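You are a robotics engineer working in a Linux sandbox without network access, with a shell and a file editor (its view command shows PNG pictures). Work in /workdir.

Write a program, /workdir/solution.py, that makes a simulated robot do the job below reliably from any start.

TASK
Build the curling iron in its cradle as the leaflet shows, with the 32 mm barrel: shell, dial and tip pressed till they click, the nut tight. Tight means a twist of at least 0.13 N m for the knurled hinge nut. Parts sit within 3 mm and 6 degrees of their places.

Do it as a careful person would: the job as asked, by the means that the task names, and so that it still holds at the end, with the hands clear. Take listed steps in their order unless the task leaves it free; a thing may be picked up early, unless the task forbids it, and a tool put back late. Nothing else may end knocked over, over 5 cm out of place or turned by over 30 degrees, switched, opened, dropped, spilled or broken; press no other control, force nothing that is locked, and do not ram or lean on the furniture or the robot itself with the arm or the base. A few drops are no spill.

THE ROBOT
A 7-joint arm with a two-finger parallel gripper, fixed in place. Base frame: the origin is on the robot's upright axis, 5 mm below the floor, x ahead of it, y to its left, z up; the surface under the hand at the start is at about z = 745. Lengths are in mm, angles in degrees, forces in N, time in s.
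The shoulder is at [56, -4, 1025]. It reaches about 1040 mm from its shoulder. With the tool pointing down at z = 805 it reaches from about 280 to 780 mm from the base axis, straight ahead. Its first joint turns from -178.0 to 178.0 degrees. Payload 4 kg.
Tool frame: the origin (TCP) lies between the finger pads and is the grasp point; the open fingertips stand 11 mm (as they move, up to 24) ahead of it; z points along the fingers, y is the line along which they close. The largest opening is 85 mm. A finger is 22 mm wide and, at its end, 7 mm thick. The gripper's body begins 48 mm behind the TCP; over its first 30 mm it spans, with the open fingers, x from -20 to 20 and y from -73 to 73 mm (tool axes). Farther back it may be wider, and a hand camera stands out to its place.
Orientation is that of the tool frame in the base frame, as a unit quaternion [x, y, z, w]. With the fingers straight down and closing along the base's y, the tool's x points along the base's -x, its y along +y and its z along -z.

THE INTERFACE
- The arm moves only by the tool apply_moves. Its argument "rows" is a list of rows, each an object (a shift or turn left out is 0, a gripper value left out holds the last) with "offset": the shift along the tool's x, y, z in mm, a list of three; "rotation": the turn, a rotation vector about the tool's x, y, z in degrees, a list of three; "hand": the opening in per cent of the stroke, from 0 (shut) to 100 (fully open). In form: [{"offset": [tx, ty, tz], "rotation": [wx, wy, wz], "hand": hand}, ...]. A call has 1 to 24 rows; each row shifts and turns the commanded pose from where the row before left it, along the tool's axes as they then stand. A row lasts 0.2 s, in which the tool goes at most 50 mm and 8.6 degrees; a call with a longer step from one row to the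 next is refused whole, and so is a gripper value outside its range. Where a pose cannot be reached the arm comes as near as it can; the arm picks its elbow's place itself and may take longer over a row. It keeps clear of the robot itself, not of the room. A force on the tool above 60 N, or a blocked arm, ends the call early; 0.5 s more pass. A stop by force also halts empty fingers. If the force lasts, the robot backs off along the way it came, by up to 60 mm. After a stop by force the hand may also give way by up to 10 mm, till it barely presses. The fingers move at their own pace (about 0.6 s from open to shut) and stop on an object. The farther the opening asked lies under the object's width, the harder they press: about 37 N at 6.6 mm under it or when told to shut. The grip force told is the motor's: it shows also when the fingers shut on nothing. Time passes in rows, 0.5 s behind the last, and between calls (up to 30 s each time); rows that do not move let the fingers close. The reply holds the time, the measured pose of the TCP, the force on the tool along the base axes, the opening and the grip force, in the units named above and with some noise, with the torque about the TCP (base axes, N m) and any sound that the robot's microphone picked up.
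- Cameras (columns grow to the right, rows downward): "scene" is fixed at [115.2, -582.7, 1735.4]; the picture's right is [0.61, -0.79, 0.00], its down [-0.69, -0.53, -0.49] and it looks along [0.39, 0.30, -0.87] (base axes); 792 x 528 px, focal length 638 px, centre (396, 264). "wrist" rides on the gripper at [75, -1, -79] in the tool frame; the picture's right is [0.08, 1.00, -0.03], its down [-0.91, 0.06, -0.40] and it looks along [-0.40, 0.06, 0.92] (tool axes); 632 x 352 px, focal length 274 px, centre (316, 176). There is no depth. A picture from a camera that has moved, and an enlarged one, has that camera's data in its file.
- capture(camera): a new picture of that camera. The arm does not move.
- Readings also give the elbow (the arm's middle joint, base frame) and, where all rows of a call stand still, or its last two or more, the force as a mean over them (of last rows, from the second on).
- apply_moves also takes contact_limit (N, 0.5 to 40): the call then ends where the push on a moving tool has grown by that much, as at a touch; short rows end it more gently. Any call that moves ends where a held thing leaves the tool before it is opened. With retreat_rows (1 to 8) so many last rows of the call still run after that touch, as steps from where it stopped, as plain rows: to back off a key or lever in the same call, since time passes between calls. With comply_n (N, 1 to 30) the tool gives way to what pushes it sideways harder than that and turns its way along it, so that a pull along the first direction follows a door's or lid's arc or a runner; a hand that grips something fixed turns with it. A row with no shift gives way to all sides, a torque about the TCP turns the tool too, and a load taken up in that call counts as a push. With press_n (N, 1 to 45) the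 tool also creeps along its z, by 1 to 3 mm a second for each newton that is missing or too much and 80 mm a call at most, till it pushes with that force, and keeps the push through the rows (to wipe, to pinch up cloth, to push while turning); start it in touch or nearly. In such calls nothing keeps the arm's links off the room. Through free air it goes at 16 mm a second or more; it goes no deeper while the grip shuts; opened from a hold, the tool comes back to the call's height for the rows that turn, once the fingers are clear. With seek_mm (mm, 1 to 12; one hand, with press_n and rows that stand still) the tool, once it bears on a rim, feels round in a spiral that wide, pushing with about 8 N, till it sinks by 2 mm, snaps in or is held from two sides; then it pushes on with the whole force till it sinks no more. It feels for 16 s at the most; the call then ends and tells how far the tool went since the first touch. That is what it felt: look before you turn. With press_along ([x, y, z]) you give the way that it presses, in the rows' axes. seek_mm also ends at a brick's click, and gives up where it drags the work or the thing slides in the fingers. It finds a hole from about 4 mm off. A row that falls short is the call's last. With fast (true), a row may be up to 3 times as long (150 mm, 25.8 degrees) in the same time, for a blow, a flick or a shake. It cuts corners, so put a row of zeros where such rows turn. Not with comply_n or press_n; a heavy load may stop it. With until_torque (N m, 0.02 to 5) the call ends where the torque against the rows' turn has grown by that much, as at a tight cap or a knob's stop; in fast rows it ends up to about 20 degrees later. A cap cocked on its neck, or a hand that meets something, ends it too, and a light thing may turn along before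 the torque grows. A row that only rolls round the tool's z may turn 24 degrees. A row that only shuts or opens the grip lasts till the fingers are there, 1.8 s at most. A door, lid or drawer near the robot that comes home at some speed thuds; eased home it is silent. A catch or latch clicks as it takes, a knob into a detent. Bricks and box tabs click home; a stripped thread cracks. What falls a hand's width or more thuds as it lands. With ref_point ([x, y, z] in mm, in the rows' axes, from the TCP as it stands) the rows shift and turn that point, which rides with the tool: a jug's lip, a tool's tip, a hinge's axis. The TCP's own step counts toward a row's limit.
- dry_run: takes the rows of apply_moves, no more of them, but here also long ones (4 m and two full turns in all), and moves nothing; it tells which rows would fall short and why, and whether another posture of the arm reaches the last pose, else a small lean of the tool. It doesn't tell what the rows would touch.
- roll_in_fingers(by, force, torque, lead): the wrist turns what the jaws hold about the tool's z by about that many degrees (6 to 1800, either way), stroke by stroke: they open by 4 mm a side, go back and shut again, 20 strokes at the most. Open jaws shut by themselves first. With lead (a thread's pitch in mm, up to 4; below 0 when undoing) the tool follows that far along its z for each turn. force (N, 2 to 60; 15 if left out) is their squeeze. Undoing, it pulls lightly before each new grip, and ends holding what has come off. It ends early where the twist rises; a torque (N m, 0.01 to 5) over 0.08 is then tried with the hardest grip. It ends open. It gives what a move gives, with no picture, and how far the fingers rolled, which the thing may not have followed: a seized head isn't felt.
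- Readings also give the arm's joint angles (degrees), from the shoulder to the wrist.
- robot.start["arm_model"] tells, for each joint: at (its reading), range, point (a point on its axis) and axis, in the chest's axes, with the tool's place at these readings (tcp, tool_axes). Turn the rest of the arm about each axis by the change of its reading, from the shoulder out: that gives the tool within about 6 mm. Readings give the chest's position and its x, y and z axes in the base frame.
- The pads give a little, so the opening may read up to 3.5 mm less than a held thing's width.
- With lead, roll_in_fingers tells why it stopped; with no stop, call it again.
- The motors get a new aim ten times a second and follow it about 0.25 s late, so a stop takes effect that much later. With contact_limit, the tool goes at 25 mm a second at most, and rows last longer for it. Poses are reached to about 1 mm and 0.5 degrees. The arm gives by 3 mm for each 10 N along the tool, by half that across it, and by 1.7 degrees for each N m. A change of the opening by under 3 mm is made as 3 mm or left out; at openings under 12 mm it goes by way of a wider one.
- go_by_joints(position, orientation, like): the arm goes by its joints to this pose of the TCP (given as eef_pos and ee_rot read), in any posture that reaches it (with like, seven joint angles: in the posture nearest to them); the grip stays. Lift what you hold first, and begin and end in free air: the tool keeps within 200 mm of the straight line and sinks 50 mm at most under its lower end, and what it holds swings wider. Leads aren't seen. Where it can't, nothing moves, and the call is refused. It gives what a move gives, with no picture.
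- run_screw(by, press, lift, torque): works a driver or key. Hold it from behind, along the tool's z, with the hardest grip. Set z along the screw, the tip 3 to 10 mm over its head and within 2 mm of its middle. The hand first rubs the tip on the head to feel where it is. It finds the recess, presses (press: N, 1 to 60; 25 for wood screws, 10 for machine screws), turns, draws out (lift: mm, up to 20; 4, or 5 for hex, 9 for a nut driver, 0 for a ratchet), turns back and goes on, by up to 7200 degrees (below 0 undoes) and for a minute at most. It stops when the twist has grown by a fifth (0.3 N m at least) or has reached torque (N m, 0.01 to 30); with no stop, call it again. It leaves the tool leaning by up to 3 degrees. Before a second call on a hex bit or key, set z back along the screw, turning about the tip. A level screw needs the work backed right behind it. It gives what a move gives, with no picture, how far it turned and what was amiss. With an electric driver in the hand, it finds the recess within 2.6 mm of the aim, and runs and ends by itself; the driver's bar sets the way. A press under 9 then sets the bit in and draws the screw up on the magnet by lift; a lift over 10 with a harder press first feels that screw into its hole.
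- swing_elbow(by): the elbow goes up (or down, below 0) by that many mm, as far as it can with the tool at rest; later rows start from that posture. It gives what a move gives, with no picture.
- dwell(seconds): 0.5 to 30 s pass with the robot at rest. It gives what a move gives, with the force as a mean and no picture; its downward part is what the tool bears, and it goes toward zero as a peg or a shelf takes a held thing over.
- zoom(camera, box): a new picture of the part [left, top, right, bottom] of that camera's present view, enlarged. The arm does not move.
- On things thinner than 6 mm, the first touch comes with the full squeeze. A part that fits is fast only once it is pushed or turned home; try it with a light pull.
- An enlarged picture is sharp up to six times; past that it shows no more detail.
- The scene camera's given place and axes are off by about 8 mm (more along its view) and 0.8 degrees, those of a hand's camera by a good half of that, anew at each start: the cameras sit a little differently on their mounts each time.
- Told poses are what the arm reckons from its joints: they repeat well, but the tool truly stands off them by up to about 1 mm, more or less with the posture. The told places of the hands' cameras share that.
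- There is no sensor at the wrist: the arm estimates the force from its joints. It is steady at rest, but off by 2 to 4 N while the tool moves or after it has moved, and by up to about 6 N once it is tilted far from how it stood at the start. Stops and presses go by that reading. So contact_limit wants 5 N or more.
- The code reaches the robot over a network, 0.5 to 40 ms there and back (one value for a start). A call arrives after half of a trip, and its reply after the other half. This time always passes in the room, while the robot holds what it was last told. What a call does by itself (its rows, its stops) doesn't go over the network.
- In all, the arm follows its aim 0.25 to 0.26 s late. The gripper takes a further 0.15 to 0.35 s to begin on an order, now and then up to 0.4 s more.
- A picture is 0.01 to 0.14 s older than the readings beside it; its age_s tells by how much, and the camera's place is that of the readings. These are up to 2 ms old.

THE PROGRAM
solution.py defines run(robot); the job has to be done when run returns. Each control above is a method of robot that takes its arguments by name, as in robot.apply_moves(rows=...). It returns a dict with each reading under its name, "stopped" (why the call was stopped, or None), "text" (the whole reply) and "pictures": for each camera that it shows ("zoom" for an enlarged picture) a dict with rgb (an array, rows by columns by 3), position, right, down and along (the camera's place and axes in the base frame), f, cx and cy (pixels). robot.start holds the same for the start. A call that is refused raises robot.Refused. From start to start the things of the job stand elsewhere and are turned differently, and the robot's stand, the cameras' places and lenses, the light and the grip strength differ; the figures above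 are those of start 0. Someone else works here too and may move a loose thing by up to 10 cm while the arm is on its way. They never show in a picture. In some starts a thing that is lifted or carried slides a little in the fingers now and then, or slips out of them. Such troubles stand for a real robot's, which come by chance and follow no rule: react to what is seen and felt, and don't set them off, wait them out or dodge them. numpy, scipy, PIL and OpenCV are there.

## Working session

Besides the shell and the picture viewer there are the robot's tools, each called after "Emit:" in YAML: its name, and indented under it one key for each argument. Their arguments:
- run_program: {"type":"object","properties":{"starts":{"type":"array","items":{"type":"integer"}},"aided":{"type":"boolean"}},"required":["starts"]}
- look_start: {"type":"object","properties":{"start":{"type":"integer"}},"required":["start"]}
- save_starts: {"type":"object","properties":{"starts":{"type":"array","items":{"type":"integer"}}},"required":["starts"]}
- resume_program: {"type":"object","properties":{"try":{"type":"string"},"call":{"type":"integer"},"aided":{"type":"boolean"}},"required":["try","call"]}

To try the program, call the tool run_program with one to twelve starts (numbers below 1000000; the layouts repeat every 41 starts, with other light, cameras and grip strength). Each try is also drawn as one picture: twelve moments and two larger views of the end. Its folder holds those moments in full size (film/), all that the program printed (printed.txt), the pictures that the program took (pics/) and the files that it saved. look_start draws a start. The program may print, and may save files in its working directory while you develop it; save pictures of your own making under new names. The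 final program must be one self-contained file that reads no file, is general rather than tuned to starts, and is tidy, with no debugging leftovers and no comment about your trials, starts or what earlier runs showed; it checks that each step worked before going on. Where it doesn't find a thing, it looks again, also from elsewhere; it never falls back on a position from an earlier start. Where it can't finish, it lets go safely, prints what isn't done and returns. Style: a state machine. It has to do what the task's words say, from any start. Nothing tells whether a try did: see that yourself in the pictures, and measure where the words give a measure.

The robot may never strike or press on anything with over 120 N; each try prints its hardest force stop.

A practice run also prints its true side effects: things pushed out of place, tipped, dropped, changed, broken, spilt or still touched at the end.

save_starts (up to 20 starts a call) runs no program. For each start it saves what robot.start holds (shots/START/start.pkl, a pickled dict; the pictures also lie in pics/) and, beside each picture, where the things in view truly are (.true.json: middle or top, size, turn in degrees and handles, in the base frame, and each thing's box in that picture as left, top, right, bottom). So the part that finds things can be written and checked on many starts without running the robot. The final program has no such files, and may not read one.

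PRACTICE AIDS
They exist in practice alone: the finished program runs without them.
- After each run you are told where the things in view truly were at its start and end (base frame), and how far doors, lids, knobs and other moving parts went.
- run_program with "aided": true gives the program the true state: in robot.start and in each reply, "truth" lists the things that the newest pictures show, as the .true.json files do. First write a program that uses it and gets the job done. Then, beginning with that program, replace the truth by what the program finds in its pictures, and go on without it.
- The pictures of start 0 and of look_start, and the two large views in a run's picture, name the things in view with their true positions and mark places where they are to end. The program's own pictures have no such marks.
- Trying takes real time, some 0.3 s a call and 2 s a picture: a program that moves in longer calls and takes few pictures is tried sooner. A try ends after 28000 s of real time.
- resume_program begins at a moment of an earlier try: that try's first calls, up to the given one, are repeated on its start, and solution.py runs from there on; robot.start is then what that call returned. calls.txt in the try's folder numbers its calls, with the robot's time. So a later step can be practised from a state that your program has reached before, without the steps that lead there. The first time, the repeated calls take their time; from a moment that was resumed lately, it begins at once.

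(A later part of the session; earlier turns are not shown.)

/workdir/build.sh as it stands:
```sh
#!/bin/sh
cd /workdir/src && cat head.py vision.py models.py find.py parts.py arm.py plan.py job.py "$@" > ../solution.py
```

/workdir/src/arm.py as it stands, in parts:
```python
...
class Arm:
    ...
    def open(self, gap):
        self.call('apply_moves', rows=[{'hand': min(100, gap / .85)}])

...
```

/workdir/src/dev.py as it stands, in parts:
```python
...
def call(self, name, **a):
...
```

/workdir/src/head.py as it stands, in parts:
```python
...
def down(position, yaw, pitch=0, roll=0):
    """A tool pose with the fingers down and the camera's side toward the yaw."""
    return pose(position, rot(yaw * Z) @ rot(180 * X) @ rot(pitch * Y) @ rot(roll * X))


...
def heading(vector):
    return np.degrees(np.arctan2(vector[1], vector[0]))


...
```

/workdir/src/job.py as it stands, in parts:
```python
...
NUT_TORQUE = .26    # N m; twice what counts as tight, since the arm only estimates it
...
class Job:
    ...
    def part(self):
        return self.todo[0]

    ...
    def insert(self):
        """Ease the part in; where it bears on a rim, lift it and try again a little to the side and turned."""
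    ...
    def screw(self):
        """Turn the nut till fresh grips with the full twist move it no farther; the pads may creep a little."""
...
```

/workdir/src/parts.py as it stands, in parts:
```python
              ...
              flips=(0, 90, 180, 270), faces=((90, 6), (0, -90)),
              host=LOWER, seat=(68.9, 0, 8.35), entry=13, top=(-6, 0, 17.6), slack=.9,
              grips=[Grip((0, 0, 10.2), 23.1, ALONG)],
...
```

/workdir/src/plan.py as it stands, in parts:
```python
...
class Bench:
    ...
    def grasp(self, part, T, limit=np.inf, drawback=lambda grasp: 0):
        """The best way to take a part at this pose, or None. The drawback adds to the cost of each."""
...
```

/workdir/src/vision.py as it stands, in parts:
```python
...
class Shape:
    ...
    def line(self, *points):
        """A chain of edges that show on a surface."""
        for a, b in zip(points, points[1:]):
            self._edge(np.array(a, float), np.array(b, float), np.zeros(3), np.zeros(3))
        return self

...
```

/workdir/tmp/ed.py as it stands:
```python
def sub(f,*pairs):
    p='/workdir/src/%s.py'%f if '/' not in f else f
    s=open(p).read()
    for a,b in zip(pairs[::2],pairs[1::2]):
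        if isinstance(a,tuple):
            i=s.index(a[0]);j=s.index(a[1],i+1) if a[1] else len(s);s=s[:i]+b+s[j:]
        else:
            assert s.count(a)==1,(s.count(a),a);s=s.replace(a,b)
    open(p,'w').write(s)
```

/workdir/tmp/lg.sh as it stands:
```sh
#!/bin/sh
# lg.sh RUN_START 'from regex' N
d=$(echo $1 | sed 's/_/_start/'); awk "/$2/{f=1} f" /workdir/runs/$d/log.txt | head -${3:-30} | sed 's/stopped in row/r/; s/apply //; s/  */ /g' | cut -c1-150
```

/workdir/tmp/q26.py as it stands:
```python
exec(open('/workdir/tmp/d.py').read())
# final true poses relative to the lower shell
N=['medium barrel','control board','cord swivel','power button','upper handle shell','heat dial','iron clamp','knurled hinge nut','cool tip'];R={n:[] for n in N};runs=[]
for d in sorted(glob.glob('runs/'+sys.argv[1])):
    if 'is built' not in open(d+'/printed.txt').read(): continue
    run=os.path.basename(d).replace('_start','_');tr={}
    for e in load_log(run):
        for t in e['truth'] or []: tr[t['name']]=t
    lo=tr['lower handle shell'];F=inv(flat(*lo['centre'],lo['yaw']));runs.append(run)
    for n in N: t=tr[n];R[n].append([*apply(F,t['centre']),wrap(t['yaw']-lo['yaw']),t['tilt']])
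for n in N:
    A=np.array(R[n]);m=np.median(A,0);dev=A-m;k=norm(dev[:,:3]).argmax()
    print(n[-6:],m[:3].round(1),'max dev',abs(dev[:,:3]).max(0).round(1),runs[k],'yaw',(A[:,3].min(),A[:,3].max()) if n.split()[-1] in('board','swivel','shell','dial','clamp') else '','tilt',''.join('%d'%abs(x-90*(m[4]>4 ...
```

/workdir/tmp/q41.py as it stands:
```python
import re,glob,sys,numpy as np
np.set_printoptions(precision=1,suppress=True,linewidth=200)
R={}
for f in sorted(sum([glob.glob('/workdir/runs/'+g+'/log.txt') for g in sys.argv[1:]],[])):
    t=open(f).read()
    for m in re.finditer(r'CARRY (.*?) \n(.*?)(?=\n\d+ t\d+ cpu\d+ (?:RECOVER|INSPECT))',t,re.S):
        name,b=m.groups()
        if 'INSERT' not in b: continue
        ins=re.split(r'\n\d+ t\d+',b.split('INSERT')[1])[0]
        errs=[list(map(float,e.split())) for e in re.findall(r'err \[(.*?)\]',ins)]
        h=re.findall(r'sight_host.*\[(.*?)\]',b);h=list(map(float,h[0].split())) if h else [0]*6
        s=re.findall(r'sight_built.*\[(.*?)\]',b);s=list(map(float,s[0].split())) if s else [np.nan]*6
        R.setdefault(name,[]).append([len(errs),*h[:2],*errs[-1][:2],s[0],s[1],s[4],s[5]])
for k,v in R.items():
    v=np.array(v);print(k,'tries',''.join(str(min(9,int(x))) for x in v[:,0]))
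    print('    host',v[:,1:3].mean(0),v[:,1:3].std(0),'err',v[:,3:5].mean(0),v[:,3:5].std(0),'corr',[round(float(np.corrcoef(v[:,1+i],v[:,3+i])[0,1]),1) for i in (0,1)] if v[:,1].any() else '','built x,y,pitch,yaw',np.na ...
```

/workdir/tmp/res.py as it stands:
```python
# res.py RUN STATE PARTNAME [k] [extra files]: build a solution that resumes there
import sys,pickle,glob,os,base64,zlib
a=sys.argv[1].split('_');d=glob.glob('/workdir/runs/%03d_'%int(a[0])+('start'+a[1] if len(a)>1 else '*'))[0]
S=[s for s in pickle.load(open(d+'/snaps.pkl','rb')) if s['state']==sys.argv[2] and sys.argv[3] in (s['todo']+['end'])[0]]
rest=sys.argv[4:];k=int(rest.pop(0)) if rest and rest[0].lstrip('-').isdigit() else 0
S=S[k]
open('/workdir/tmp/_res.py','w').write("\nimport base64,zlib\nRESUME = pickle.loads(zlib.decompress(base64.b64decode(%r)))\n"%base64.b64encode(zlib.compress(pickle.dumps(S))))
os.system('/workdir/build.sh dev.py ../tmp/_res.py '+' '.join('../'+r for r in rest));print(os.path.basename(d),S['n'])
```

```bash
cd /workdir && sed -i 's/seat=(68.9, 0, 8.35)/seat=(69.3, 0, 8.35)/' src/parts.py && ./build.sh dev.py && rm -rf src_bak6 && cp -r src src_bak6
```

```text
(no output)
```

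Emit:
run_program:
  starts: [208,209,210,211,212,213,214,215,216,217,218,219]
  aided: true

```text
start 208: the program ran to its end; ended at 938 s after 675 calls; force stops 0; side effects: none; picture: runs/057_start208/film.png
truly, at the start (base frame, mm): lower handle shell middle [355.0, -708.0, 757.0], turned -11.0 degrees; medium barrel middle [636.0, -7.0, 749.0], turned 49.0 degrees; control board middle [319.0, -511.0, 750.0], turned -2.0 degrees; cord swivel middle [415.0, -104.0, 741.0], turned -51.0 degrees; power button middle [136.0, -463.0, 742.0], turned 93.0 degrees; iron clamp middle [290.0, -321.0, 746.0], turned -111.0 degrees; upper handle shell middle [463.0, -563.0, 741.0], turned -149.0 degrees; heat dial middle [274.0, -211.0, 739.0], turned -101.0 degrees; knurled hinge nut middle [235.0, -502.0, 739.0], turned -24.0 degrees; cool tip middle [577.0, 169.0, 748.0], turned 156.0 degrees
truly, at the end (base frame, mm): lower handle shell middle [457.0, -375.0, 774.0], turned -123.0 degrees; medium barrel middle [535.0, -254.0, 766.0], turned -132.0 degrees; cord swivel middle [403.0, -459.0, 766.0], turned -123.0 degrees; power button middle [434.0, -413.0, 779.0], turned 150.0 degrees; iron clamp middle [479.0, -311.0, 776.0], turned -123.0 degrees; upper handle shell middle [449.0, -387.0, 775.0], turned -123.0 degrees; heat dial middle [466.0, -362.0, 791.0], turned -123.0 degrees; knurled hinge nut middle [505.0, -301.0, 795.0], turned 35.0 degrees; cool tip middle [589.0, -171.0, 766.0], turned -68.0 degrees
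675  The curling iron is built.
cpu 54

start 209: the program ran to its end; ended at 1009 s after 727 calls; force stops 0; side effects: none; picture: runs/057_start209/film.png
truly, at the start (base frame, mm): lower handle shell middle [323.0, -603.0, 763.0], turned -107.0 degrees; medium barrel middle [516.0, -159.0, 755.0], turned 48.0 degrees; control board middle [190.0, -719.0, 756.0], turned 68.0 degrees; cord swivel middle [125.0, -641.0, 747.0], turned -130.0 degrees; power button middle [499.0, 23.0, 748.0], turned 180.0 degrees; iron clamp middle [164.0, -348.0, 752.0], turned 55.0 degrees; upper handle shell middle [226.0, -796.0, 747.0], turned -117.0 degrees; heat dial middle [86.0, -689.0, 746.0], turned -33.0 degrees; knurled hinge nut middle [237.0, -361.0, 746.0], turned 161.0 degrees; cool tip middle [362.0, -68.0, 754.0], turned 176.0 degrees; thin barrel middle [420.0, -111.0, 753.0], turned 40.0 degrees; leaflet middle [578.0, -607.0, 871.0], turned -132.0 degrees
truly, at the end (base frame, mm): lower handle shell middle [293.0, -488.0, 780.0], turned -130.0 degrees; medium barrel middle [386.0, -378.0, 773.0], turned 143.0 degrees; cord swivel middle [230.0, -564.0, 772.0], turned -130.0 degrees; power button middle [266.0, -523.0, 785.0], turned -132.0 degrees; iron clamp middle [324.0, -427.0, 782.0], turned -130.0 degrees; upper handle shell middle [284.0, -499.0, 781.0], turned -130.0 degrees; heat dial middle [304.0, -477.0, 797.0], turned -131.0 degrees; knurled hinge nut middle [350.0, -421.0, 801.0], turned -147.0 degrees; cool tip middle [451.0, -302.0, 773.0], turned 145.0 degrees
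727  The curling iron is built.
cpu 57

start 210: the program ran to its end; ended at 990 s after 689 calls; force stops 0; side effects: none; picture: runs/057_start210/film.png
truly, at the start (base frame, mm): lower handle shell middle [279.0, -845.0, 769.0], turned 38.0 degrees; medium barrel middle [534.0, -82.0, 762.0], turned 61.0 degrees; control board middle [110.0, -596.0, 763.0], turned -124.0 degrees; cord swivel middle [-12.0, -763.0, 754.0], turned 26.0 degrees; power button middle [383.0, -101.0, 754.0], turned -63.0 degrees; iron clamp middle [237.0, -378.0, 758.0], turned 76.0 degrees; upper handle shell middle [176.0, -684.0, 753.0], turned -165.0 degrees; heat dial middle [21.0, -549.0, 752.0], turned -152.0 degrees; knurled hinge nut middle [370.0, -194.0, 752.0], turned -9.0 degrees; cool tip middle [351.0, -5.0, 760.0], turned 169.0 degrees; thin barrel middle [468.0, 7.0, 760.0], turned 80.0 degrees; thick barrel middle [646.0, -166.0, 764.0], turned 69.0 degrees; leaflet middle [641.0, -498.0, 878.0], turned -129.0 degrees
truly, at the end (base frame, mm): lower handle shell middle [348.0, -457.0, 786.0], turned -122.0 degrees; medium barrel middle [424.0, -335.0, 779.0], turned -140.0 degrees; cord swivel middle [297.0, -541.0, 778.0], turned -122.0 degrees; power button middle [326.0, -495.0, 791.0], turned -5.0 degrees; iron clamp middle [369.0, -392.0, 788.0], turned -122.0 degrees; upper handle shell middle [341.0, -469.0, 788.0], turned -122.0 degrees; heat dial middle [357.0, -444.0, 803.0], turned -122.0 degrees; knurled hinge nut middle [395.0, -382.0, 808.0], turned 49.0 degrees; cool tip middle [477.0, -250.0, 779.0], turned 111.0 degrees
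689  The curling iron is built.
cpu 62

start 211: the program ran to its end; ended at 1114 s after 800 calls; force stops 0; side effects: none; picture: runs/057_start211/film.png
truly, at the start (base frame, mm): lower handle shell middle [532.0, -698.0, 764.0], turned 114.0 degrees; medium barrel middle [534.0, 119.0, 756.0], turned 85.0 degrees; control board middle [281.0, -638.0, 757.0], turned -119.0 degrees; cord swivel middle [368.0, -529.0, 748.0], turned 135.0 degrees; power button middle [462.0, -595.0, 749.0], turned -21.0 degrees; iron clamp middle [295.0, -104.0, 753.0], turned -83.0 degrees; upper handle shell middle [271.0, -378.0, 748.0], turned 70.0 degrees; heat dial middle [357.0, 84.0, 747.0], turned 56.0 degrees; knurled hinge nut middle [368.0, 286.0, 747.0], turned 33.0 degrees; cool tip middle [446.0, 271.0, 755.0], turned 167.0 degrees; thin barrel middle [439.0, 68.0, 754.0], turned 103.0 degrees; thick barrel middle [621.0, 38.0, 759.0], turned 46.0 degrees
truly, at the end (base frame, mm): lower handle shell middle [458.0, -296.0, 781.0], turned -105.0 degrees; medium barrel middle [494.0, -157.0, 774.0], turned -109.0 degrees; cord swivel middle [433.0, -391.0, 773.0], turned -105.0 degrees; power button middle [448.0, -339.0, 786.0], turned 56.0 degrees; iron clamp middle [459.0, -228.0, 783.0], turned -105.0 degrees; upper handle shell middle [454.0, -310.0, 782.0], turned -105.0 degrees; heat dial middle [463.0, -281.0, 798.0], turned -104.0 degrees; knurled hinge nut middle [480.0, -211.0, 802.0], turned 110.0 degrees; cool tip middle [519.0, -61.0, 774.0], turned -52.0 degrees; leaflet middle [646.0, -366.0, 872.0], turned -118.0 degrees
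331 button approach: the button is no longer where it was
447 upper shell carry: the upper shell slid in the fingers
800  The curling iron is built.
cpu 62

start 212: the program ran to its end; ended at 1062 s after 792 calls; force stops 0; side effects: none; picture: runs/057_start212/film.png
truly, at the start (base frame, mm): lower handle shell middle [498.0, -456.0, 756.0], turned -116.0 degrees; medium barrel middle [534.0, -136.0, 748.0], turned 66.0 degrees; control board middle [49.0, -570.0, 750.0], turned -164.0 degrees; cord swivel middle [55.0, -672.0, 741.0], turned 9.0 degrees; power button middle [110.0, -628.0, 741.0], turned -98.0 degrees; iron clamp middle [219.0, -394.0, 745.0], turned 96.0 degrees; upper handle shell middle [303.0, -738.0, 740.0], turned -109.0 degrees; heat dial middle [334.0, -176.0, 739.0], turned -16.0 degrees; knurled hinge nut middle [349.0, -77.0, 739.0], turned -116.0 degrees; cool tip middle [434.0, 11.0, 747.0], turned -173.0 degrees
truly, at the end (base frame, mm): lower handle shell middle [351.0, -476.0, 773.0], turned -125.0 degrees; medium barrel middle [433.0, -358.0, 766.0], turned -135.0 degrees; cord swivel middle [294.0, -557.0, 766.0], turned -125.0 degrees; power button middle [327.0, -512.0, 778.0], turned -36.0 degrees; iron clamp middle [375.0, -412.0, 775.0], turned -126.0 degrees; upper handle shell middle [343.0, -487.0, 775.0], turned -125.0 degrees; heat dial middle [360.0, -463.0, 790.0], turned -125.0 degrees; knurled hinge nut middle [401.0, -403.0, 795.0], turned -63.0 degrees; cool tip middle [490.0, -276.0, 766.0], turned -38.0 degrees
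263 swivel approach: the swivel is no longer where it was
611 nut carry: the nut slid in the fingers
792  The curling iron is built.
cpu 59

start 213: the program ran to its end; ended at 1273 s after 978 calls; force stops 0; side effects: none; picture: runs/057_start213/film.png
truly, at the start (base frame, mm): lower handle shell middle [291.0, -833.0, 765.0], turned 175.0 degrees; medium barrel middle [652.0, -142.0, 757.0], turned 47.0 degrees; control board middle [148.0, -510.0, 758.0], turned -142.0 degrees; cord swivel middle [116.0, -711.0, 749.0], turned -92.0 degrees; power button middle [409.0, -134.0, 750.0], turned -87.0 degrees; iron clamp middle [300.0, -317.0, 754.0], turned 49.0 degrees; upper handle shell middle [387.0, -647.0, 749.0], turned -131.0 degrees; heat dial middle [469.0, -40.0, 747.0], turned 109.0 degrees; knurled hinge nut middle [94.0, -630.0, 747.0], turned 97.0 degrees; cool tip middle [717.0, 22.0, 756.0], turned 149.0 degrees
truly, at the end (base frame, mm): lower handle shell middle [428.0, -465.0, 782.0], turned -128.0 degrees; medium barrel middle [517.0, -352.0, 775.0], turned 170.0 degrees; cord swivel middle [367.0, -544.0, 774.0], turned -128.0 degrees; power button middle [401.0, -500.0, 787.0], turned -36.0 degrees; iron clamp middle [456.0, -403.0, 784.0], turned -128.0 degrees; upper handle shell middle [419.0, -476.0, 783.0], turned -128.0 degrees; heat dial middle [439.0, -453.0, 799.0], turned -128.0 degrees; knurled hinge nut middle [482.0, -396.0, 803.0], turned 150.0 degrees; cool tip middle [578.0, -274.0, 774.0], turned -150.0 degrees
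652 upper shell insert: the upper shell does not go in
978  The curling iron is built.
cpu 63

start 214: the program ran to its end; ended at 987 s after 692 calls; force stops 0; side effects: none; picture: runs/057_start214/film.png
truly, at the start (base frame, mm): lower handle shell middle [709.0, -463.0, 757.0], turned -71.0 degrees; medium barrel middle [631.0, 194.0, 749.0], turned 71.0 degrees; control board middle [321.0, -497.0, 750.0], turned -113.0 degrees; cord swivel middle [491.0, -129.0, 741.0], turned 41.0 degrees; power button middle [453.0, -303.0, 742.0], turned 65.0 degrees; iron clamp middle [399.0, -141.0, 746.0], turned -104.0 degrees; upper handle shell middle [468.0, -517.0, 741.0], turned 62.0 degrees; heat dial middle [688.0, 0.0, 739.0], turned 163.0 degrees; knurled hinge nut middle [314.0, -339.0, 739.0], turned 96.0 degrees; cool tip middle [526.0, 311.0, 748.0], turned -164.0 degrees; thin barrel middle [518.0, 188.0, 747.0], turned 42.0 degrees; thick barrel middle [739.0, 125.0, 752.0], turned 51.0 degrees
truly, at the end (base frame, mm): lower handle shell middle [566.0, -233.0, 774.0], turned -105.0 degrees; medium barrel middle [602.0, -94.0, 767.0], turned -142.0 degrees; cord swivel middle [540.0, -329.0, 766.0], turned -105.0 degrees; iron clamp middle [567.0, -164.0, 776.0], turned -105.0 degrees; upper handle shell middle [563.0, -247.0, 775.0], turned -105.0 degrees; heat dial middle [571.0, -217.0, 791.0], turned -105.0 degrees; knurled hinge nut middle [588.0, -148.0, 795.0], turned 171.0 degrees; cool tip middle [628.0, 2.0, 766.0], turned -24.0 degrees
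692  The curling iron is built.
cpu 62

start 215: the program ran to its end; ended at 1039 s after 738 calls; force stops 0; side effects: none; picture: runs/057_start215/film.png
truly, at the start (base frame, mm): lower handle shell middle [504.0, -723.0, 769.0], turned 10.0 degrees; medium barrel middle [722.0, -58.0, 761.0], turned 58.0 degrees; control board middle [296.0, -523.0, 762.0], turned 142.0 degrees; cord swivel middle [510.0, -168.0, 753.0], turned -135.0 degrees; power button middle [356.0, -607.0, 754.0], turned -118.0 degrees; iron clamp middle [359.0, -348.0, 758.0], turned -134.0 degrees; upper handle shell middle [305.0, -673.0, 753.0], turned 141.0 degrees; heat dial middle [499.0, -70.0, 751.0], turned 83.0 degrees; knurled hinge nut middle [433.0, -578.0, 751.0], turned 44.0 degrees; cool tip middle [650.0, 142.0, 760.0], turned 145.0 degrees
truly, at the end (base frame, mm): lower handle shell middle [527.0, -410.0, 786.0], turned -125.0 degrees; medium barrel middle [611.0, -293.0, 779.0], turned -139.0 degrees; cord swivel middle [470.0, -491.0, 778.0], turned -126.0 degrees; power button middle [503.0, -446.0, 791.0], turned -64.0 degrees; iron clamp middle [553.0, -347.0, 788.0], turned -125.0 degrees; upper handle shell middle [519.0, -421.0, 787.0], turned -125.0 degrees; heat dial middle [537.0, -397.0, 803.0], turned -125.0 degrees; knurled hinge nut middle [579.0, -338.0, 807.0], turned 99.0 degrees
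252 board approach: the board is no longer where it was
738  Not done: nut.
cpu 67

start 216: the program ran to its end; ended at 942 s after 662 calls; force stops 0; side effects: none; picture: runs/057_start216/film.png
truly, at the start (base frame, mm): lower handle shell middle [691.0, -428.0, 762.0], turned -137.0 degrees; medium barrel middle [492.0, 262.0, 754.0], turned 89.0 degrees; control board middle [355.0, -567.0, 755.0], turned -108.0 degrees; cord swivel middle [664.0, -241.0, 746.0], turned -23.0 degrees; power button middle [328.0, 130.0, 747.0], turned 104.0 degrees; iron clamp middle [380.0, -172.0, 751.0], turned 90.0 degrees; upper handle shell middle [498.0, -458.0, 746.0], turned -43.0 degrees; heat dial middle [353.0, 29.0, 744.0], turned -87.0 degrees; knurled hinge nut middle [424.0, -336.0, 744.0], turned -102.0 degrees; cool tip middle [315.0, 345.0, 753.0], turned -148.0 degrees; leaflet middle [801.0, -104.0, 870.0], turned -88.0 degrees; thick barrel middle [593.0, 270.0, 757.0], turned 111.0 degrees
truly, at the end (base frame, mm): lower handle shell middle [546.0, -135.0, 779.0], turned -87.0 degrees; medium barrel middle [537.0, 9.0, 772.0], turned -167.0 degrees; cord swivel middle [552.0, -234.0, 771.0], turned -86.0 degrees; power button middle [549.0, -178.0, 784.0], turned -164.0 degrees; iron clamp middle [525.0, -69.0, 781.0], turned -87.0 degrees; upper handle shell middle [546.0, -149.0, 780.0], turned -87.0 degrees; heat dial middle [545.0, -119.0, 796.0], turned -87.0 degrees; knurled hinge nut middle [540.0, -47.0, 800.0], turned -7.0 degrees; leaflet middle [801.0, -104.0, 870.0], turned -88.0 degrees
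662  The curling iron is built.
cpu 55

start 217: the program ran to its end; ended at 1025 s after 760 calls; force stops 0; side effects: none; picture: runs/057_start217/film.png
truly, at the start (base frame, mm): lower handle shell middle [442.0, -508.0, 764.0], turned -139.0 degrees; medium barrel middle [627.0, -130.0, 756.0], turned 38.0 degrees; control board middle [129.0, -568.0, 757.0], turned 177.0 degrees; cord swivel middle [62.0, -692.0, 748.0], turned 76.0 degrees; power button middle [2.0, -529.0, 749.0], turned 6.0 degrees; iron clamp middle [205.0, -394.0, 753.0], turned -124.0 degrees; upper handle shell middle [159.0, -810.0, 748.0], turned 24.0 degrees; heat dial middle [238.0, -217.0, 746.0], turned -149.0 degrees; knurled hinge nut middle [335.0, -209.0, 746.0], turned -5.0 degrees; cool tip middle [587.0, 1.0, 755.0], turned 138.0 degrees; leaflet middle [554.0, -610.0, 872.0], turned -138.0 degrees
truly, at the end (base frame, mm): lower handle shell middle [324.0, -459.0, 781.0], turned -139.0 degrees; medium barrel middle [433.0, -364.0, 774.0], turned 152.0 degrees; cord swivel middle [249.0, -524.0, 773.0], turned -139.0 degrees; power button middle [291.0, -488.0, 786.0], turned 48.0 degrees; iron clamp middle [364.0, -403.0, 783.0], turned -139.0 degrees; upper handle shell middle [313.0, -468.0, 782.0], turned -139.0 degrees; heat dial middle [336.0, -449.0, 798.0], turned -139.0 degrees; knurled hinge nut middle [391.0, -401.0, 802.0], turned 38.0 degrees; cool tip middle [508.0, -299.0, 773.0], turned 122.0 degrees
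452 upper shell approach: the upper shell is no longer where it was
760  The curling iron is built.
cpu 59

start 218: the program ran to its end; ended at 967 s after 670 calls; force stops 0; side effects: none; picture: runs/057_start218/film.png
truly, at the start (base frame, mm): lower handle shell middle [633.0, -328.0, 768.0], turned 108.0 degrees; medium barrel middle [481.0, 297.0, 760.0], turned 92.0 degrees; control board middle [493.0, -419.0, 761.0], turned -99.0 degrees; cord swivel middle [410.0, -251.0, 752.0], turned 65.0 degrees; power button middle [391.0, 455.0, 753.0], turned 41.0 degrees; iron clamp middle [366.0, -20.0, 757.0], turned -60.0 degrees; upper handle shell middle [497.0, -542.0, 752.0], turned 180.0 degrees; heat dial middle [347.0, 187.0, 750.0], turned -146.0 degrees; knurled hinge nut middle [773.0, -424.0, 750.0], turned -66.0 degrees; cool tip middle [336.0, 288.0, 759.0], turned -158.0 degrees
truly, at the end (base frame, mm): lower handle shell middle [544.0, -102.0, 785.0], turned -86.0 degrees; medium barrel middle [534.0, 41.0, 778.0], turned -173.0 degrees; cord swivel middle [552.0, -201.0, 777.0], turned -86.0 degrees; iron clamp middle [523.0, -37.0, 787.0], turned -86.0 degrees; upper handle shell middle [545.0, -116.0, 786.0], turned -86.0 degrees; heat dial middle [544.0, -86.0, 802.0], turned -86.0 degrees; knurled hinge nut middle [538.0, -15.0, 806.0], turned 31.0 degrees; cool tip middle [526.0, 140.0, 778.0], turned 3.0 degrees; leaflet middle [723.0, 38.0, 876.0], turned -86.0 degrees
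670  The curling iron is built.
cpu 53

start 219: the program ran to its end; ended at 993 s after 711 calls; force stops 0; side effects: none; picture: runs/057_start219/film.png
truly, at the start (base frame, mm): lower handle shell middle [537.0, -378.0, 763.0], turned -85.0 degrees; medium barrel middle [494.0, 256.0, 755.0], turned 84.0 degrees; control board middle [286.0, -389.0, 756.0], turned -150.0 degrees; cord swivel middle [443.0, -406.0, 747.0], turned 39.0 degrees; power button middle [388.0, 424.0, 748.0], turned -167.0 degrees; iron clamp middle [385.0, -132.0, 752.0], turned 91.0 degrees; upper handle shell middle [301.0, -514.0, 747.0], turned -167.0 degrees; heat dial middle [355.0, -403.0, 745.0], turned 147.0 degrees; knurled hinge nut middle [413.0, 93.0, 745.0], turned 130.0 degrees; cool tip middle [398.0, 364.0, 754.0], turned 175.0 degrees; leaflet middle [785.0, -172.0, 871.0], turned -102.0 degrees
truly, at the end (base frame, mm): lower handle shell middle [507.0, -147.0, 780.0], turned -97.0 degrees; medium barrel middle [524.0, -4.0, 773.0], turned 177.0 degrees; cord swivel middle [496.0, -245.0, 772.0], turned -96.0 degrees; power button middle [503.0, -191.0, 785.0], turned -89.0 degrees; iron clamp middle [498.0, -79.0, 782.0], turned -97.0 degrees; upper handle shell middle [506.0, -161.0, 781.0], turned -96.0 degrees; heat dial middle [510.0, -132.0, 797.0], turned -96.0 degrees; knurled hinge nut middle [518.0, -59.0, 801.0], turned -150.0 degrees; cool tip middle [535.0, 95.0, 772.0], turned -69.0 degrees; leaflet middle [785.0, -172.0, 871.0], turned -102.0 degrees
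711  The curling iron is built.
cpu 53
```

```bash
cd /workdir && python3 tmp/q26.py '057*' | sed 's/np.float64//g'; python3 tmp/q41.py '057*' | grep tries | tr '\n' ';'; echo; awk '/SCREW nut/{f=1} /CHECK nut/{exit} f' runs/057_start215/log.txt | sed 's/  */ /g; s/the twist at the wrist rose to the//' | cut -c1-170;  tmp/lg.sh 057_213 'INSPECT upper' 120 | awk '/APPROACH dial/{exit} 1' | grep -v 'sight_held\|sight_cradle\| sight ' | sed 's/rot.*//' | cut -c1-80
```

```text
barrel [-143.8   -0.5   -7. ] max dev [0.7 1.  1. ] 057_216 yaw  tilt 00000000000
 board [13.6  0.7  1. ] max dev [0.7 0.7 1. ] 057_210 yaw ((0.0), (0.0)) tilt 00000000000
swivel [99.2  0.6 -8. ] max dev [0.9 0.8 1. ] 057_212 yaw ((0.0), (1.0)) tilt 02302323243
button [44.1  1.4  5. ] max dev [1.  1.2 0. ] 057_216 yaw  tilt 00001100001
 shell [14.2 -0.2  1. ] max dev [0.6 0.9 1. ] 057_210 yaw ((0.0), (1.0)) tilt 00000000000
t dial [-15.8   0.7  17. ] max dev [0.9 0.9 0. ] 057_214 yaw ((-1.0), (1.0)) tilt 00000000000
 clamp [-66.3 -16.6   2. ] max dev [0.7 1.2 0. ] 057_209 yaw ((-1.0), (0.0)) tilt 01000101111
ge nut [-88.2   0.1  21. ] max dev [1.  1.5 1. ] 057_216 yaw  tilt 00000000000
ol tip [-243.5   -0.9   -8. ] max dev [0.8 2.3 1. ] 057_209 yaw  tilt 00000000000
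lower shell tries 111111111119;32 mm barrel tries 322232332722;board tries 111116111211;swivel tries 151313111111;button tries 111111111111;upper shell tries 2222292222222;dial tries 111111111111;clamp tries 111111111111;nut tries 111111111111;tip tries 111191111111;
609 t725 cpu63 SCREW nut 
 610 roll_ err [-0.99 0.3 5.59] rot [ 0.6 -0.3 89.9] F [-0.62, 0.17, -1.46] gap 34.8 fingers rolled: 990.0 | strokes: 6
 611 roll_ err [-0.04 -0.01 5.09] rot [ 0.1 -0.2 89.8] F [-0.95, 1.16, 1.54] gap 34.4 fingers rolled: 900.0 | strokes: 6
 612 roll_ err [-1.16 -0.68 10.59] rot [ 0.5 1.3 -73.5] F [-0.68, 0.03, 0.76] gap 0.0 the grip shut on nothing fingers rolled: 277.0 | strokes: 4
 613 roll_ err [-1.16 -0.68 10.59] rot [ 0.5 1.3 -73.5] F [-0.66, 0.02, 0.75] gap 0.0 the jaws are shut, and hold nothing fingers rolled: 0.0 | strokes: 0
 614 roll_ err [-1.16 -0.68 10.59] rot [ 0.5 1.3 -73.5] F [-0.64, 0.03, 0.76] gap 0.0 the jaws are shut, and hold nothing fingers rolled: 0.0 | strokes: 0
 615 roll_ err [-1.16 -0.68 10.59] rot [ 0.5 1.3 -73.5] F [-0.62, 0.05, 0.78] gap 0.0 the jaws are shut, and hold nothing fingers rolled: 0.0 | strokes: 0
 616 roll_ err [-1.16 -0.68 10.59] rot [ 0.5 1.3 -73.5] F [-0.62, 0.05, 0.78] gap 0.0 the jaws are shut, and hold nothing fingers rolled: 0.0 | strokes: 0
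 617 roll_ err [-1.16 -0.68 10.59] rot [ 0.5 1.3 -73.5] F [-0.63, 0.03, 0.78] gap 0.0 the jaws are shut, and hold nothing fingers rolled: 0.0 | strokes: 0
 618 roll_ err [-1.16 -0.68 10.59] rot [ 0.5 1.3 -73.5] F [-0.63, 0.02, 0.77] gap 0.0 the jaws are shut, and hold nothing fingers rolled: 0.0 | strokes: 0
618 t921 cpu63 RELEASE nut 
416 t512 cpu43 INSPECT upper shell 
 #74 sight_built board 2 0.90 [ 0.05 0.93 0.96 0.39 0.26 -0.27]
 #75 sight_built board 2 0.90 [ 0.04 0.94 0.96 0.39 0.27 -0.26]
 #77 sight_built swivel 2 0.98 [-0.9 -0.57 0. -0.54 0.51 -0.27]
 #78 sight_built swivel 2 0.97 [-0.92 -0.69 -0.01 -0.93 0.54 -0.17]
430 t523 cpu44 APPROACH upper shell 
441 t536 cpu46 TAKE upper shell polar [706. -59. 766. -72. -10. -3.] final False
 444 F [-4.92, 1.4, 1.83] gap 36.0 
445 t541 cpu46 SET_DOWN upper shell 
450 t550 cpu46 INSPECT upper shell 
 #82 sight_built board 2 0.94 [ 0.19 0.88 0.39 0.18 0.09 -0.15]
 #83 sight_built board 2 0.94 [ 0.19 0.88 0.4 0.18 0.09 -0.14]
 #85 sight_built swivel 2 0.99 [-0.95 -0.47 -0.35 -0.58 0.7 -0.36]
 #86 sight_built swivel 2 0.98 [-0.99 -0.43 -0.29 -0.43 0.64 -0.35]
465 t566 cpu47 APPROACH upper shell 
475 t576 cpu48 TAKE upper shell polar [661. -78. 765. -68. -0. 0.] final True op
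 479 F [-1.27, -0.16, 2.45] gap 36.0 
484 t585 cpu48 CARRY upper shell 
492 t594 cpu49 INSERT upper shell 
 494 6 err [-0.4 -0.21 6.05] 
 499 6 err [0.71 0.15 7.85] 
 506 6 err [-0.07 0.81 7.95] 
 512 6 err [ 0.27 -0.58 8.25] 
 517 6 err [-0.05 0.31 8.15] 
 523 6 err [-0.19 -0.81 6.75] 
 531 6 err [-1.02 0.57 7.15] 
 538 6 err [0.84 0.64 8.15] 
 543 6 err [ 0.88 -0.22 7.35] 
 550 6 err [-1.28 -0.39 7.55] 
 559 6 err [ 0.62 -1.19 8.05] 
 565 6 err [-0.25 1.05 7.65] 
 570 6 err [0.41 1.19 8.35] 
 574 6 err [1.69 0.03 7.85] 
 585 6 err [ 0.54 -1.25 8.05] 
 592 6 err [-0.7 -0.96 8.05] 
 599 6 err [-0.27 0.27 7.85] 
 602 6 err [-0.44 0.65 7.25] 
 613 6 err [ 0.89 -0.72 8.05] 
 620 6 err [1.66 0.39 7.75] 
 625 6 err [0.53 1.03 7.55] 
 632 6 err [-1.09 1.15 7.55] 
 643 6 err [ 0.47 -0.03 7.85] 
 650 6 err [-0.53 -0.7 7.35] 
!! insert: the upper shell does not go in
652 t735 cpu50 RECOVER upper shell 
653 t736 cpu50 SET_DOWN upper shell 
 656 7 F [-2.5, 0.3, 1.6] gap 36.0 r 9 
658 t747 cpu51 INSPECT upper shell 
 #107 sight_built board 2 0.96 [-0.2 -0.13 0.44 0.37 0.1 0.27]
 #108 sight_built board 2 0.96 [-0.2 -0.13 0.44 0.37 0.1 0.27]
 #110 sight_built swivel 2 0.99 [-0.4 -0.86 1.56 -0.22 6.34 -0.5 ]
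 #111 sight_built swivel 2 0.98 [-0.33 -0.89 1.42 -0.21 6.28 -0.49]
 #113 sight_built swivel 2 0.98 [-0.02 -0.99 -0.69 -0.41 0.55 -0.23]
 #114 sight_built swivel 2 0.98 [ 0. -1. -0.71 -0.51 0.46 -0.22]
686 t781 cpu52 APPROACH upper shell 
697 t794 cpu53 TAKE upper shell polar [541. -70. 765. -45. 0. 0.] final True ope
 701 F [-3.13, 0.14, 1.9] gap 36.0 
706 t800 cpu53 CARRY upper shell 
712 t806 cpu54 INSERT upper shell 
 718 6 err [ 0.34 -0.48 1.58] 
 719 6 err [0.19 0.04 0.98] 
719 t817 cpu54 PRESS upper shell 
 720 12 err [0.15 0.26 0.98] 
 721 20 err [0.08 0.33 0.98] 
 722 30 err [ 0.16 -0.24 -0.22] 
722 t825 cpu54 RELEASE upper shell 
726 t829 cpu54 CHECK upper shell 
 #123 sight_built upper shell 4 0.89 [ 0.3 -0.4 1.58 -2.3 0.5 -0.33]
 #124 sight_built upper shell 4 0.90 [ 0.31 -0.4 1.57 -2.32 0.5 -0.33]
736 t837 cpu54 INSPECT dial 
```

```bash
cd /workdir && for f in runs/05[3467]*/log.txt; do awk '/INSERT nut/{f=1} /RELEASE nut/{exit} f&&/err/{s=$0; sub(/.*err \[/,"",s); sub(/\].*/,"",s); split(s,a," "); r=$0; if(sub(/.*rolled: /,"",r)){sub(/\.0.*/,"",r)}else r=""; printf "%.1f(%s) ", a[3],r}' $f; echo; done | sort | awk 'NF' | head -40; tmp/lg.sh 057_215 'TAKE nut' 14 | cut -c1-100
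```

```text
5.9() 3.8(1000) 3.1(900) 3.2(245) 3.5(2) 
5.9() 4.1(1000) 1.6(900) 1.6(244) 1.9(2) 
6.0() 4.1(1020) 2.6(900) 3.5(219) 3.6(1) 
6.0() 4.4(1010) 4.0(900) 3.6(245) 3.7(2) 
6.1() 1.9(1020) -1.6(900) -1.4(251) -1.3(2) 
6.1() 2.9(1030) 2.5(900) 2.7(219) 3.0(2) 
6.1() 4.4(1010) 3.0(900) 3.3(251) 4.2(2) 
6.2() 2.8(1010) 3.3(720) 2.2(425) 2.4(2) 
6.2() 3.7(1000) 2.7(900) 3.1(251) 3.1(8) 
6.2() 3.7(1030) 1.2(900) 1.1(226) 1.6(9) 
6.2() 3.8(1020) 1.1(900) 0.7(272) 0.7(23) 0.8(22) 
6.2() 3.9(1020) 1.8(900) 1.6(219) 1.7(9) 
6.2() 4.0(1020) 3.1(720) 2.0(425) 2.3(2) 
6.2() 5.2(1030) 4.1(900) 3.8(219) 3.9(2) 
6.2() 5.6(990) 5.1(900) 10.6(277) 10.6(0) 10.6(0) 10.6(0) 10.6(0) 10.6(0) 10.6(0) 
6.3() 2.8(1030) -0.1(900) 0.3(219) 0.6(2) 
6.3() 3.3(1030) 2.1(900) 2.4(219) 2.6(1) 
6.3() 3.7(1010) 2.6(730) 3.7(414) 3.7(2) 
6.3() 4.1(1010) 0.3(900) -0.0(245) 0.3(2) 
6.3() 4.3(1010) 2.2(890) 2.1(251) 2.2(2) 
6.3() 5.1(1010) 5.6(900) 6.0(245) 6.2(2) 
6.4() 3.5(1000) 1.4(900) 1.2(245) 1.2(2) 
6.4() 3.7(1020) 2.9(900) 2.9(219) 3.1(1) 
6.4() 4.6(1000) 4.4(900) 5.3(245) 5.6(2) 
6.5() 3.5(1020) 1.4(900) 2.3(226) 2.6(9) 
6.5() 3.7(1030) 2.4(890) 2.5(245) 2.8(2) 
6.5() 4.0(1020) 2.5(900) 2.9(219) 3.1(2) 
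6.5() 4.8(1020) 4.1(890) 3.1(245) 3.2(2) 
6.5() 4.9(1010) 3.0(890) 3.9(245) 3.9(2) 
6.6() 2.9(1020) 0.1(900) -0.2(219) -0.0(2) 
6.6() 5.7(990) 4.6(900) 3.7(271) 4.0(23) 4.1(2) 
6.7() 3.3(1020) 1.4(900) 1.4(220) 1.7(2) 
6.7() 4.3(1030) 2.0(900) 1.5(219) 1.6(2) 
6.7() 4.8(1020) 2.9(900) 2.3(245) 2.4(2) 
6.8() 4.0(1010) 2.9(900) 3.5(245) 3.8(2) 
592 t705 cpu63 TAKE nut polar [686. -57. 772. 57. 0. 0.] final True opening 36 width 21.5
 595 F [1.11, -1.21, 0.84] gap 22.9 
 #115 sight_held nut 1 0.99 [0.9 0.12 0. 0. 0. 0. ]
 #116 sight_held nut 1 0.99 [ 0.31 0.15 1.01 -0. 1.07 -0. ]
598 t711 cpu63 CARRY nut 
 #117 sight_held nut 1 0.99 [-0. -0.14 0. 0. 0. -0. ]
 #118 sight_held nut 1 0.99 [ 0.9 -0.12 -0.63 0. 1.88 -0. ]
 #119 sight_cradle cradle 1 0.98 [ 0.08 -0.36 0.02 -0. 0. 0. ]
 #120 sight_host peg nut 1 0.96 [-0.52 -0. -0. -0. -0. 0. ]
605 t720 cpu63 INSERT nut 
 609 6 err [-0.43 0.2 6.19] rot [ 0.1 -0.1 0. ] F [-1.3, 0.6, 4.6] gap 22.9 
609 t725 cpu63 SCREW nut 
 610 roll_ err [-0.99 0.3 5.59] rot [ 0.6 -0.3 89.9] F [-0.62, 0.17, -1.46] gap 34.8 fingers rolled:
 611 roll_ err [-0.04 -0.01 5.09] rot [ 0.1 -0.2 89.8] F [-0.95, 1.16, 1.54] gap 34.4 fingers rolled
```

```bash
cd /workdir && tmp/lg.sh 057_219 'TAKE lower' 60 | awk '/APPROACH 32/{exit} 1' | sed 's/ F .*//' | cut -c1-90; tmp/lg.sh 057_212 'CARRY tip' 60 | awk '/INSPECT/{exit} 1' | sed 's/ F .*//' | cut -c1-90
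```

```text
133 t190 cpu31 TAKE lower shell polar [613. -39. 763. -46. -0. -0.] final True opening 50 
 137
 #15 sight_held lower shell 3 0.97 [ 0.04 0.1 0.07 0. -0.51 -0.13]
 #16 sight_held lower shell 3 0.99 [ 0.26 0.12 1.29 0. 0.53 -0.15]
142 t197 cpu31 CARRY lower shell 
 #17 sight_held lower shell 3 0.96 [-0.04 -0.01 0.02 0. -0.11 -0. ]
 #18 sight_held lower shell 3 0.98 [ 0.2 0.02 1.31 0. 1.08 -0.03]
 #19 sight_cradle cradle 1 0.98 [-0.08 0.12 0.35 0. -0. -0.03]
149 t203 cpu32 INSERT lower shell 
 151 6 err [ 0.45 0.52 13.33] rot [-0.1 0.5 -0.1]
 154 6 err [ 0.45 -0.38 2.23] rot [0.2 0.6 0.3]
 155 11 err [ 0.23 -0.21 2.03] rot [0.1 0.4 0.1]
 #20 sight_held lower shell 3 0.95 [-0.23 0. 0.05 -0. -0.35 -0.01]
 #21 sight_held lower shell 3 0.87 [-1.03 0.28 -1.39 -0. -2.39 -0.3 ]
 165 6 err [-0.01 0.17 2.73] rot [-0. 0.1 -0. ]
 166 11 err [0.16 0.39 1.93] rot [-0.2 0.5 -0. ]
 173 6 err [0.09 0.18 1.93] rot [ 0.1 0.2 -0. ]
 174 11 err [0.19 0.19 1.83] rot [-0.1 0.2 -0. ]
 181 6 err [ 0.24 -0.31 1.53] rot [-0.1 0.2 0.3]
 182 11 err [ 0.24 -0.31 1.53] rot [-0.1 0.2 0.5]
182 t236 cpu32 RELEASE lower shell 
186 t240 cpu32 CHECK lower shell 
 #22 sight_cradle cradle 1 1.00 [-0.27 0.02 -0.11 0. 0. 0.04]
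 #23 sight_built lower shell 4 0.90 [ 0.01 0. 0.36 0.66 -0.19 0.46]
 #24 sight_built lower shell 4 0.90 [ 0.01 0. 0.36 0.66 -0.18 0.46]
196 t248 cpu32 INSPECT 32 mm barrel 
674 t956 cpu57 CARRY tip 
 #143 sight_held tip 1 0.73 [-0.21 -0.01 -0. -0. 0. -0.04]
 #144 sight_held tip 1 0.99 [ 1.05 -0.01 -1.25 0. 2.09 -0.02]
 #145 sight_cradle cradle 1 1.00 [0.32 0.12 0.15 0. 0. 0.01]
 #146 sight_host 32 mm barrel 2 1.00 [ 1.26 0.21 0. 0. 0. -0.12]
680 t963 cpu57 INSERT tip 
 686 6 err [-8.22 0.52 0.77] rot [0.3 0.1 0.3]
 693 6 err [-7.94 0.47 0.87] rot [ 0. -0. 0.3]
 #147 sight_held tip 1 0.94 [ 0.01 0.02 0. 0. -0. -0.01]
 #148 sight_held tip 1 0.94 [-0.12 0.01 0.11 0. -0.05 -0.01]
 702 6 err [-9.02 0.09 -0.03] rot [-0.1 0.2 0.2]
 709 6 err [-8.15 -0.28 0.67] rot [-0.1 0.3 0.5]
 712 6 err [-8.53 0.79 0.37] rot [-0.3 -0.1 -0.1]
 719 6 err [-8.59 -0.7 0.57] rot [-0. -0.1 0. ]
 #149 sight_held tip 1 0.99 [-0.01 0. 0. 0. -0. 0. ]
 #150 sight_held tip 1 0.99 [-0.16 0. 0.14 -0. -0.09 0. ]
 724 6 err [-9.11 0.76 -0.03] rot [-0. 0.1 0.2]
 729 6 err [-9.15 -0.24 -0.23] rot [-0. 0.4 -0.2]
 733 6 err [-0.54 -1.09 1.07] rot [-0.2 -0. 0.1]
733 t1013 cpu57 PRESS tip 
 734 10 err [ 1.82 -1.16 1.27] rot [-0.2 0.2 0.4]
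734 t1016 cpu57 STRAIGHTEN tip 
735 t1016 cpu57 RELEASE tip 
739 t1020 cpu57 CHECK tip 
 #151 sight_cradle cradle 1 0.99 [-0.19 0.09 -0.06 0. -0. -0. ]
 #152 sight_built tip 2 0.92 [ 1.25 -0.21 0.86 0.01 0.18 0.45]
 #153 sight_built tip 2 0.91 [ 0.51 -0.03 1.8 0. 3.44 0.15]
```

```bash
cd /workdir && cat > tmp/e21.py <<'E'
import sys;sys.path.insert(0,'tmp')
from ed import sub
sub('job',"if part.rest + .8 < self.missing < 5:","if part.rest + .8 < self.missing < part.snug:",
('    def screw(self):','            if \'torque asked'),'''    def screw(self):
        """Turn the nut till fresh grips with the full twist move it no farther; the pads may creep a little.

        The hand tends to ride up as it rolls, so it is set back onto the nut between the rounds.
        """
        arm, stalls = self.arm, 0
        height, stud = self.missing, (arm.pose @ self.held)[:2, 3]
        for _ in range(12):
            reply = arm.call('roll_in_fingers', by=540, force=20, torque=NUT_TORQUE, lead=1)
            arm.aim, height = arm.pose, max(.5, height - reply['fingers rolled'] / 360)
''',
'''            if stalls >= 2:
                break
''','''            if stalls >= 2:
                break
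            arm.open(self.grasp.opening)
            arm.line(down((*stud, self.goal[2, 3] + height), heading(arm.aim[:, 0])), step=2, contact_limit=8)
''')
sub('parts',"    fastening: str = 'release'\n","    snug: float = 5         # this far short of the seat it may begin to need a firmer push\n    fastening: str = 'release'\n",
"entry=31, rest=1.6, fastening='press', top=(2, 0, 17), slack=.2,\n","entry=31, snug=7.6, rest=1.6, fastening='press', top=(2, 0, 17), slack=.2,\n",
"entry=17, top=(0, 0, 8.35)","entry=17, rest=1, top=(0, 0, 8.35)")
E
python3 tmp/e21.py && python3 tmp/res.py 057_215 screw nut
```

```text
057_start215 609
```

Emit:
resume_program:
  try: "057_start215"
  call: 609
  aided: true

```text
start 215: the program ran to its end; ended at 1061 s after 144 calls; force stops 0; side effects: none; picture: runs/058_start215/film.png
truly, at the start (base frame, mm): lower handle shell middle [504.0, -723.0, 769.0], turned 10.0 degrees; medium barrel middle [722.0, -58.0, 761.0], turned 58.0 degrees; control board middle [296.0, -523.0, 762.0], turned 142.0 degrees; cord swivel middle [510.0, -168.0, 753.0], turned -135.0 degrees; power button middle [356.0, -607.0, 754.0], turned -118.0 degrees; iron clamp middle [359.0, -348.0, 758.0], turned -134.0 degrees; upper handle shell middle [305.0, -673.0, 753.0], turned 141.0 degrees; heat dial middle [499.0, -70.0, 751.0], turned 83.0 degrees; knurled hinge nut middle [433.0, -578.0, 751.0], turned 44.0 degrees; cool tip middle [650.0, 142.0, 760.0], turned 145.0 degrees
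truly, at the end (base frame, mm): lower handle shell middle [528.0, -410.0, 786.0], turned -125.0 degrees; medium barrel middle [611.0, -293.0, 779.0], turned -140.0 degrees; cord swivel middle [472.0, -491.0, 778.0], turned -125.0 degrees; power button middle [504.0, -446.0, 791.0], turned -64.0 degrees; iron clamp middle [553.0, -347.0, 788.0], turned -125.0 degrees; upper handle shell middle [520.0, -422.0, 787.0], turned -125.0 degrees; heat dial middle [538.0, -397.0, 803.0], turned -125.0 degrees; knurled hinge nut middle [579.0, -339.0, 807.0], turned 99.0 degrees
753  The curling iron is built.
cpu 5
```

```bash
cd /workdir && awk '/SCREW nut/{f=1} /CHECK nut/{exit} f' runs/058_start215/log.txt | sed 's/  */ /g; s/the twist at the wrist rose to the//' | cut -c1-170; ./build.sh dev.py
```

```text
609 t725 cpu1 SCREW nut 
 610 roll_ err [-0.69 0.39 5.89] rot [ -0.2 -0.5 -180. ] F [-0.18, -1.17, 0.92] gap 34.8 fingers rolled: 540.0 | strokes: 4
 612 apply 8 err [-1.78 -0.14 4.99] rot [ 0.1 0.2 -180. ] F [-0.6, -1.0, 0.2] gap 34.8 
 613 roll_ err [-0.54 -0.86 4.99] rot [ 1. -0.3 179.3] F [0.78, -0.38, 1.31] gap 34.8 fingers rolled: 540.0 | strokes: 5
 615 apply 8 err [-2. -0.17 2.39] rot [ 0.2 -0.1 179.4] F [1.0, -0.2, 0.3] gap 34.8 
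 616 roll_ err [-2.29 -1.85 3.39] rot [ -0.1 -1. 179.6] F [-0.23, -0.65, 1.43] gap 34.8 fingers rolled: 540.0 | strokes: 5
 618 apply 8 err [-0.61 0.45 0.99] rot [ -0.2 0.1 179.6] F [0.1, 0.1, 1.2] gap 34.8 
 619 roll_ err [-1.03 -1.2 1.59] rot [ 0.3 -0.6 179.2] F [-0.22, -0.2, 0.09] gap 34.8 fingers rolled: 540.0 | strokes: 5
 621 apply 8 err [-1.08 0.6 0.59] rot [ -0.2 -0.1 179.2] F [0.6, 0.3, 0.7] gap 34.8 
 622 roll_ err [-1.05 0.38 0.99] rot [ -0.2 -0.1 166.3] F [-0.39, 0.87, 0.38] gap 34.4  torque asked for fingers rolled: 8.0 | strokes: 2
622 t913 cpu1 RELEASE nut 
```

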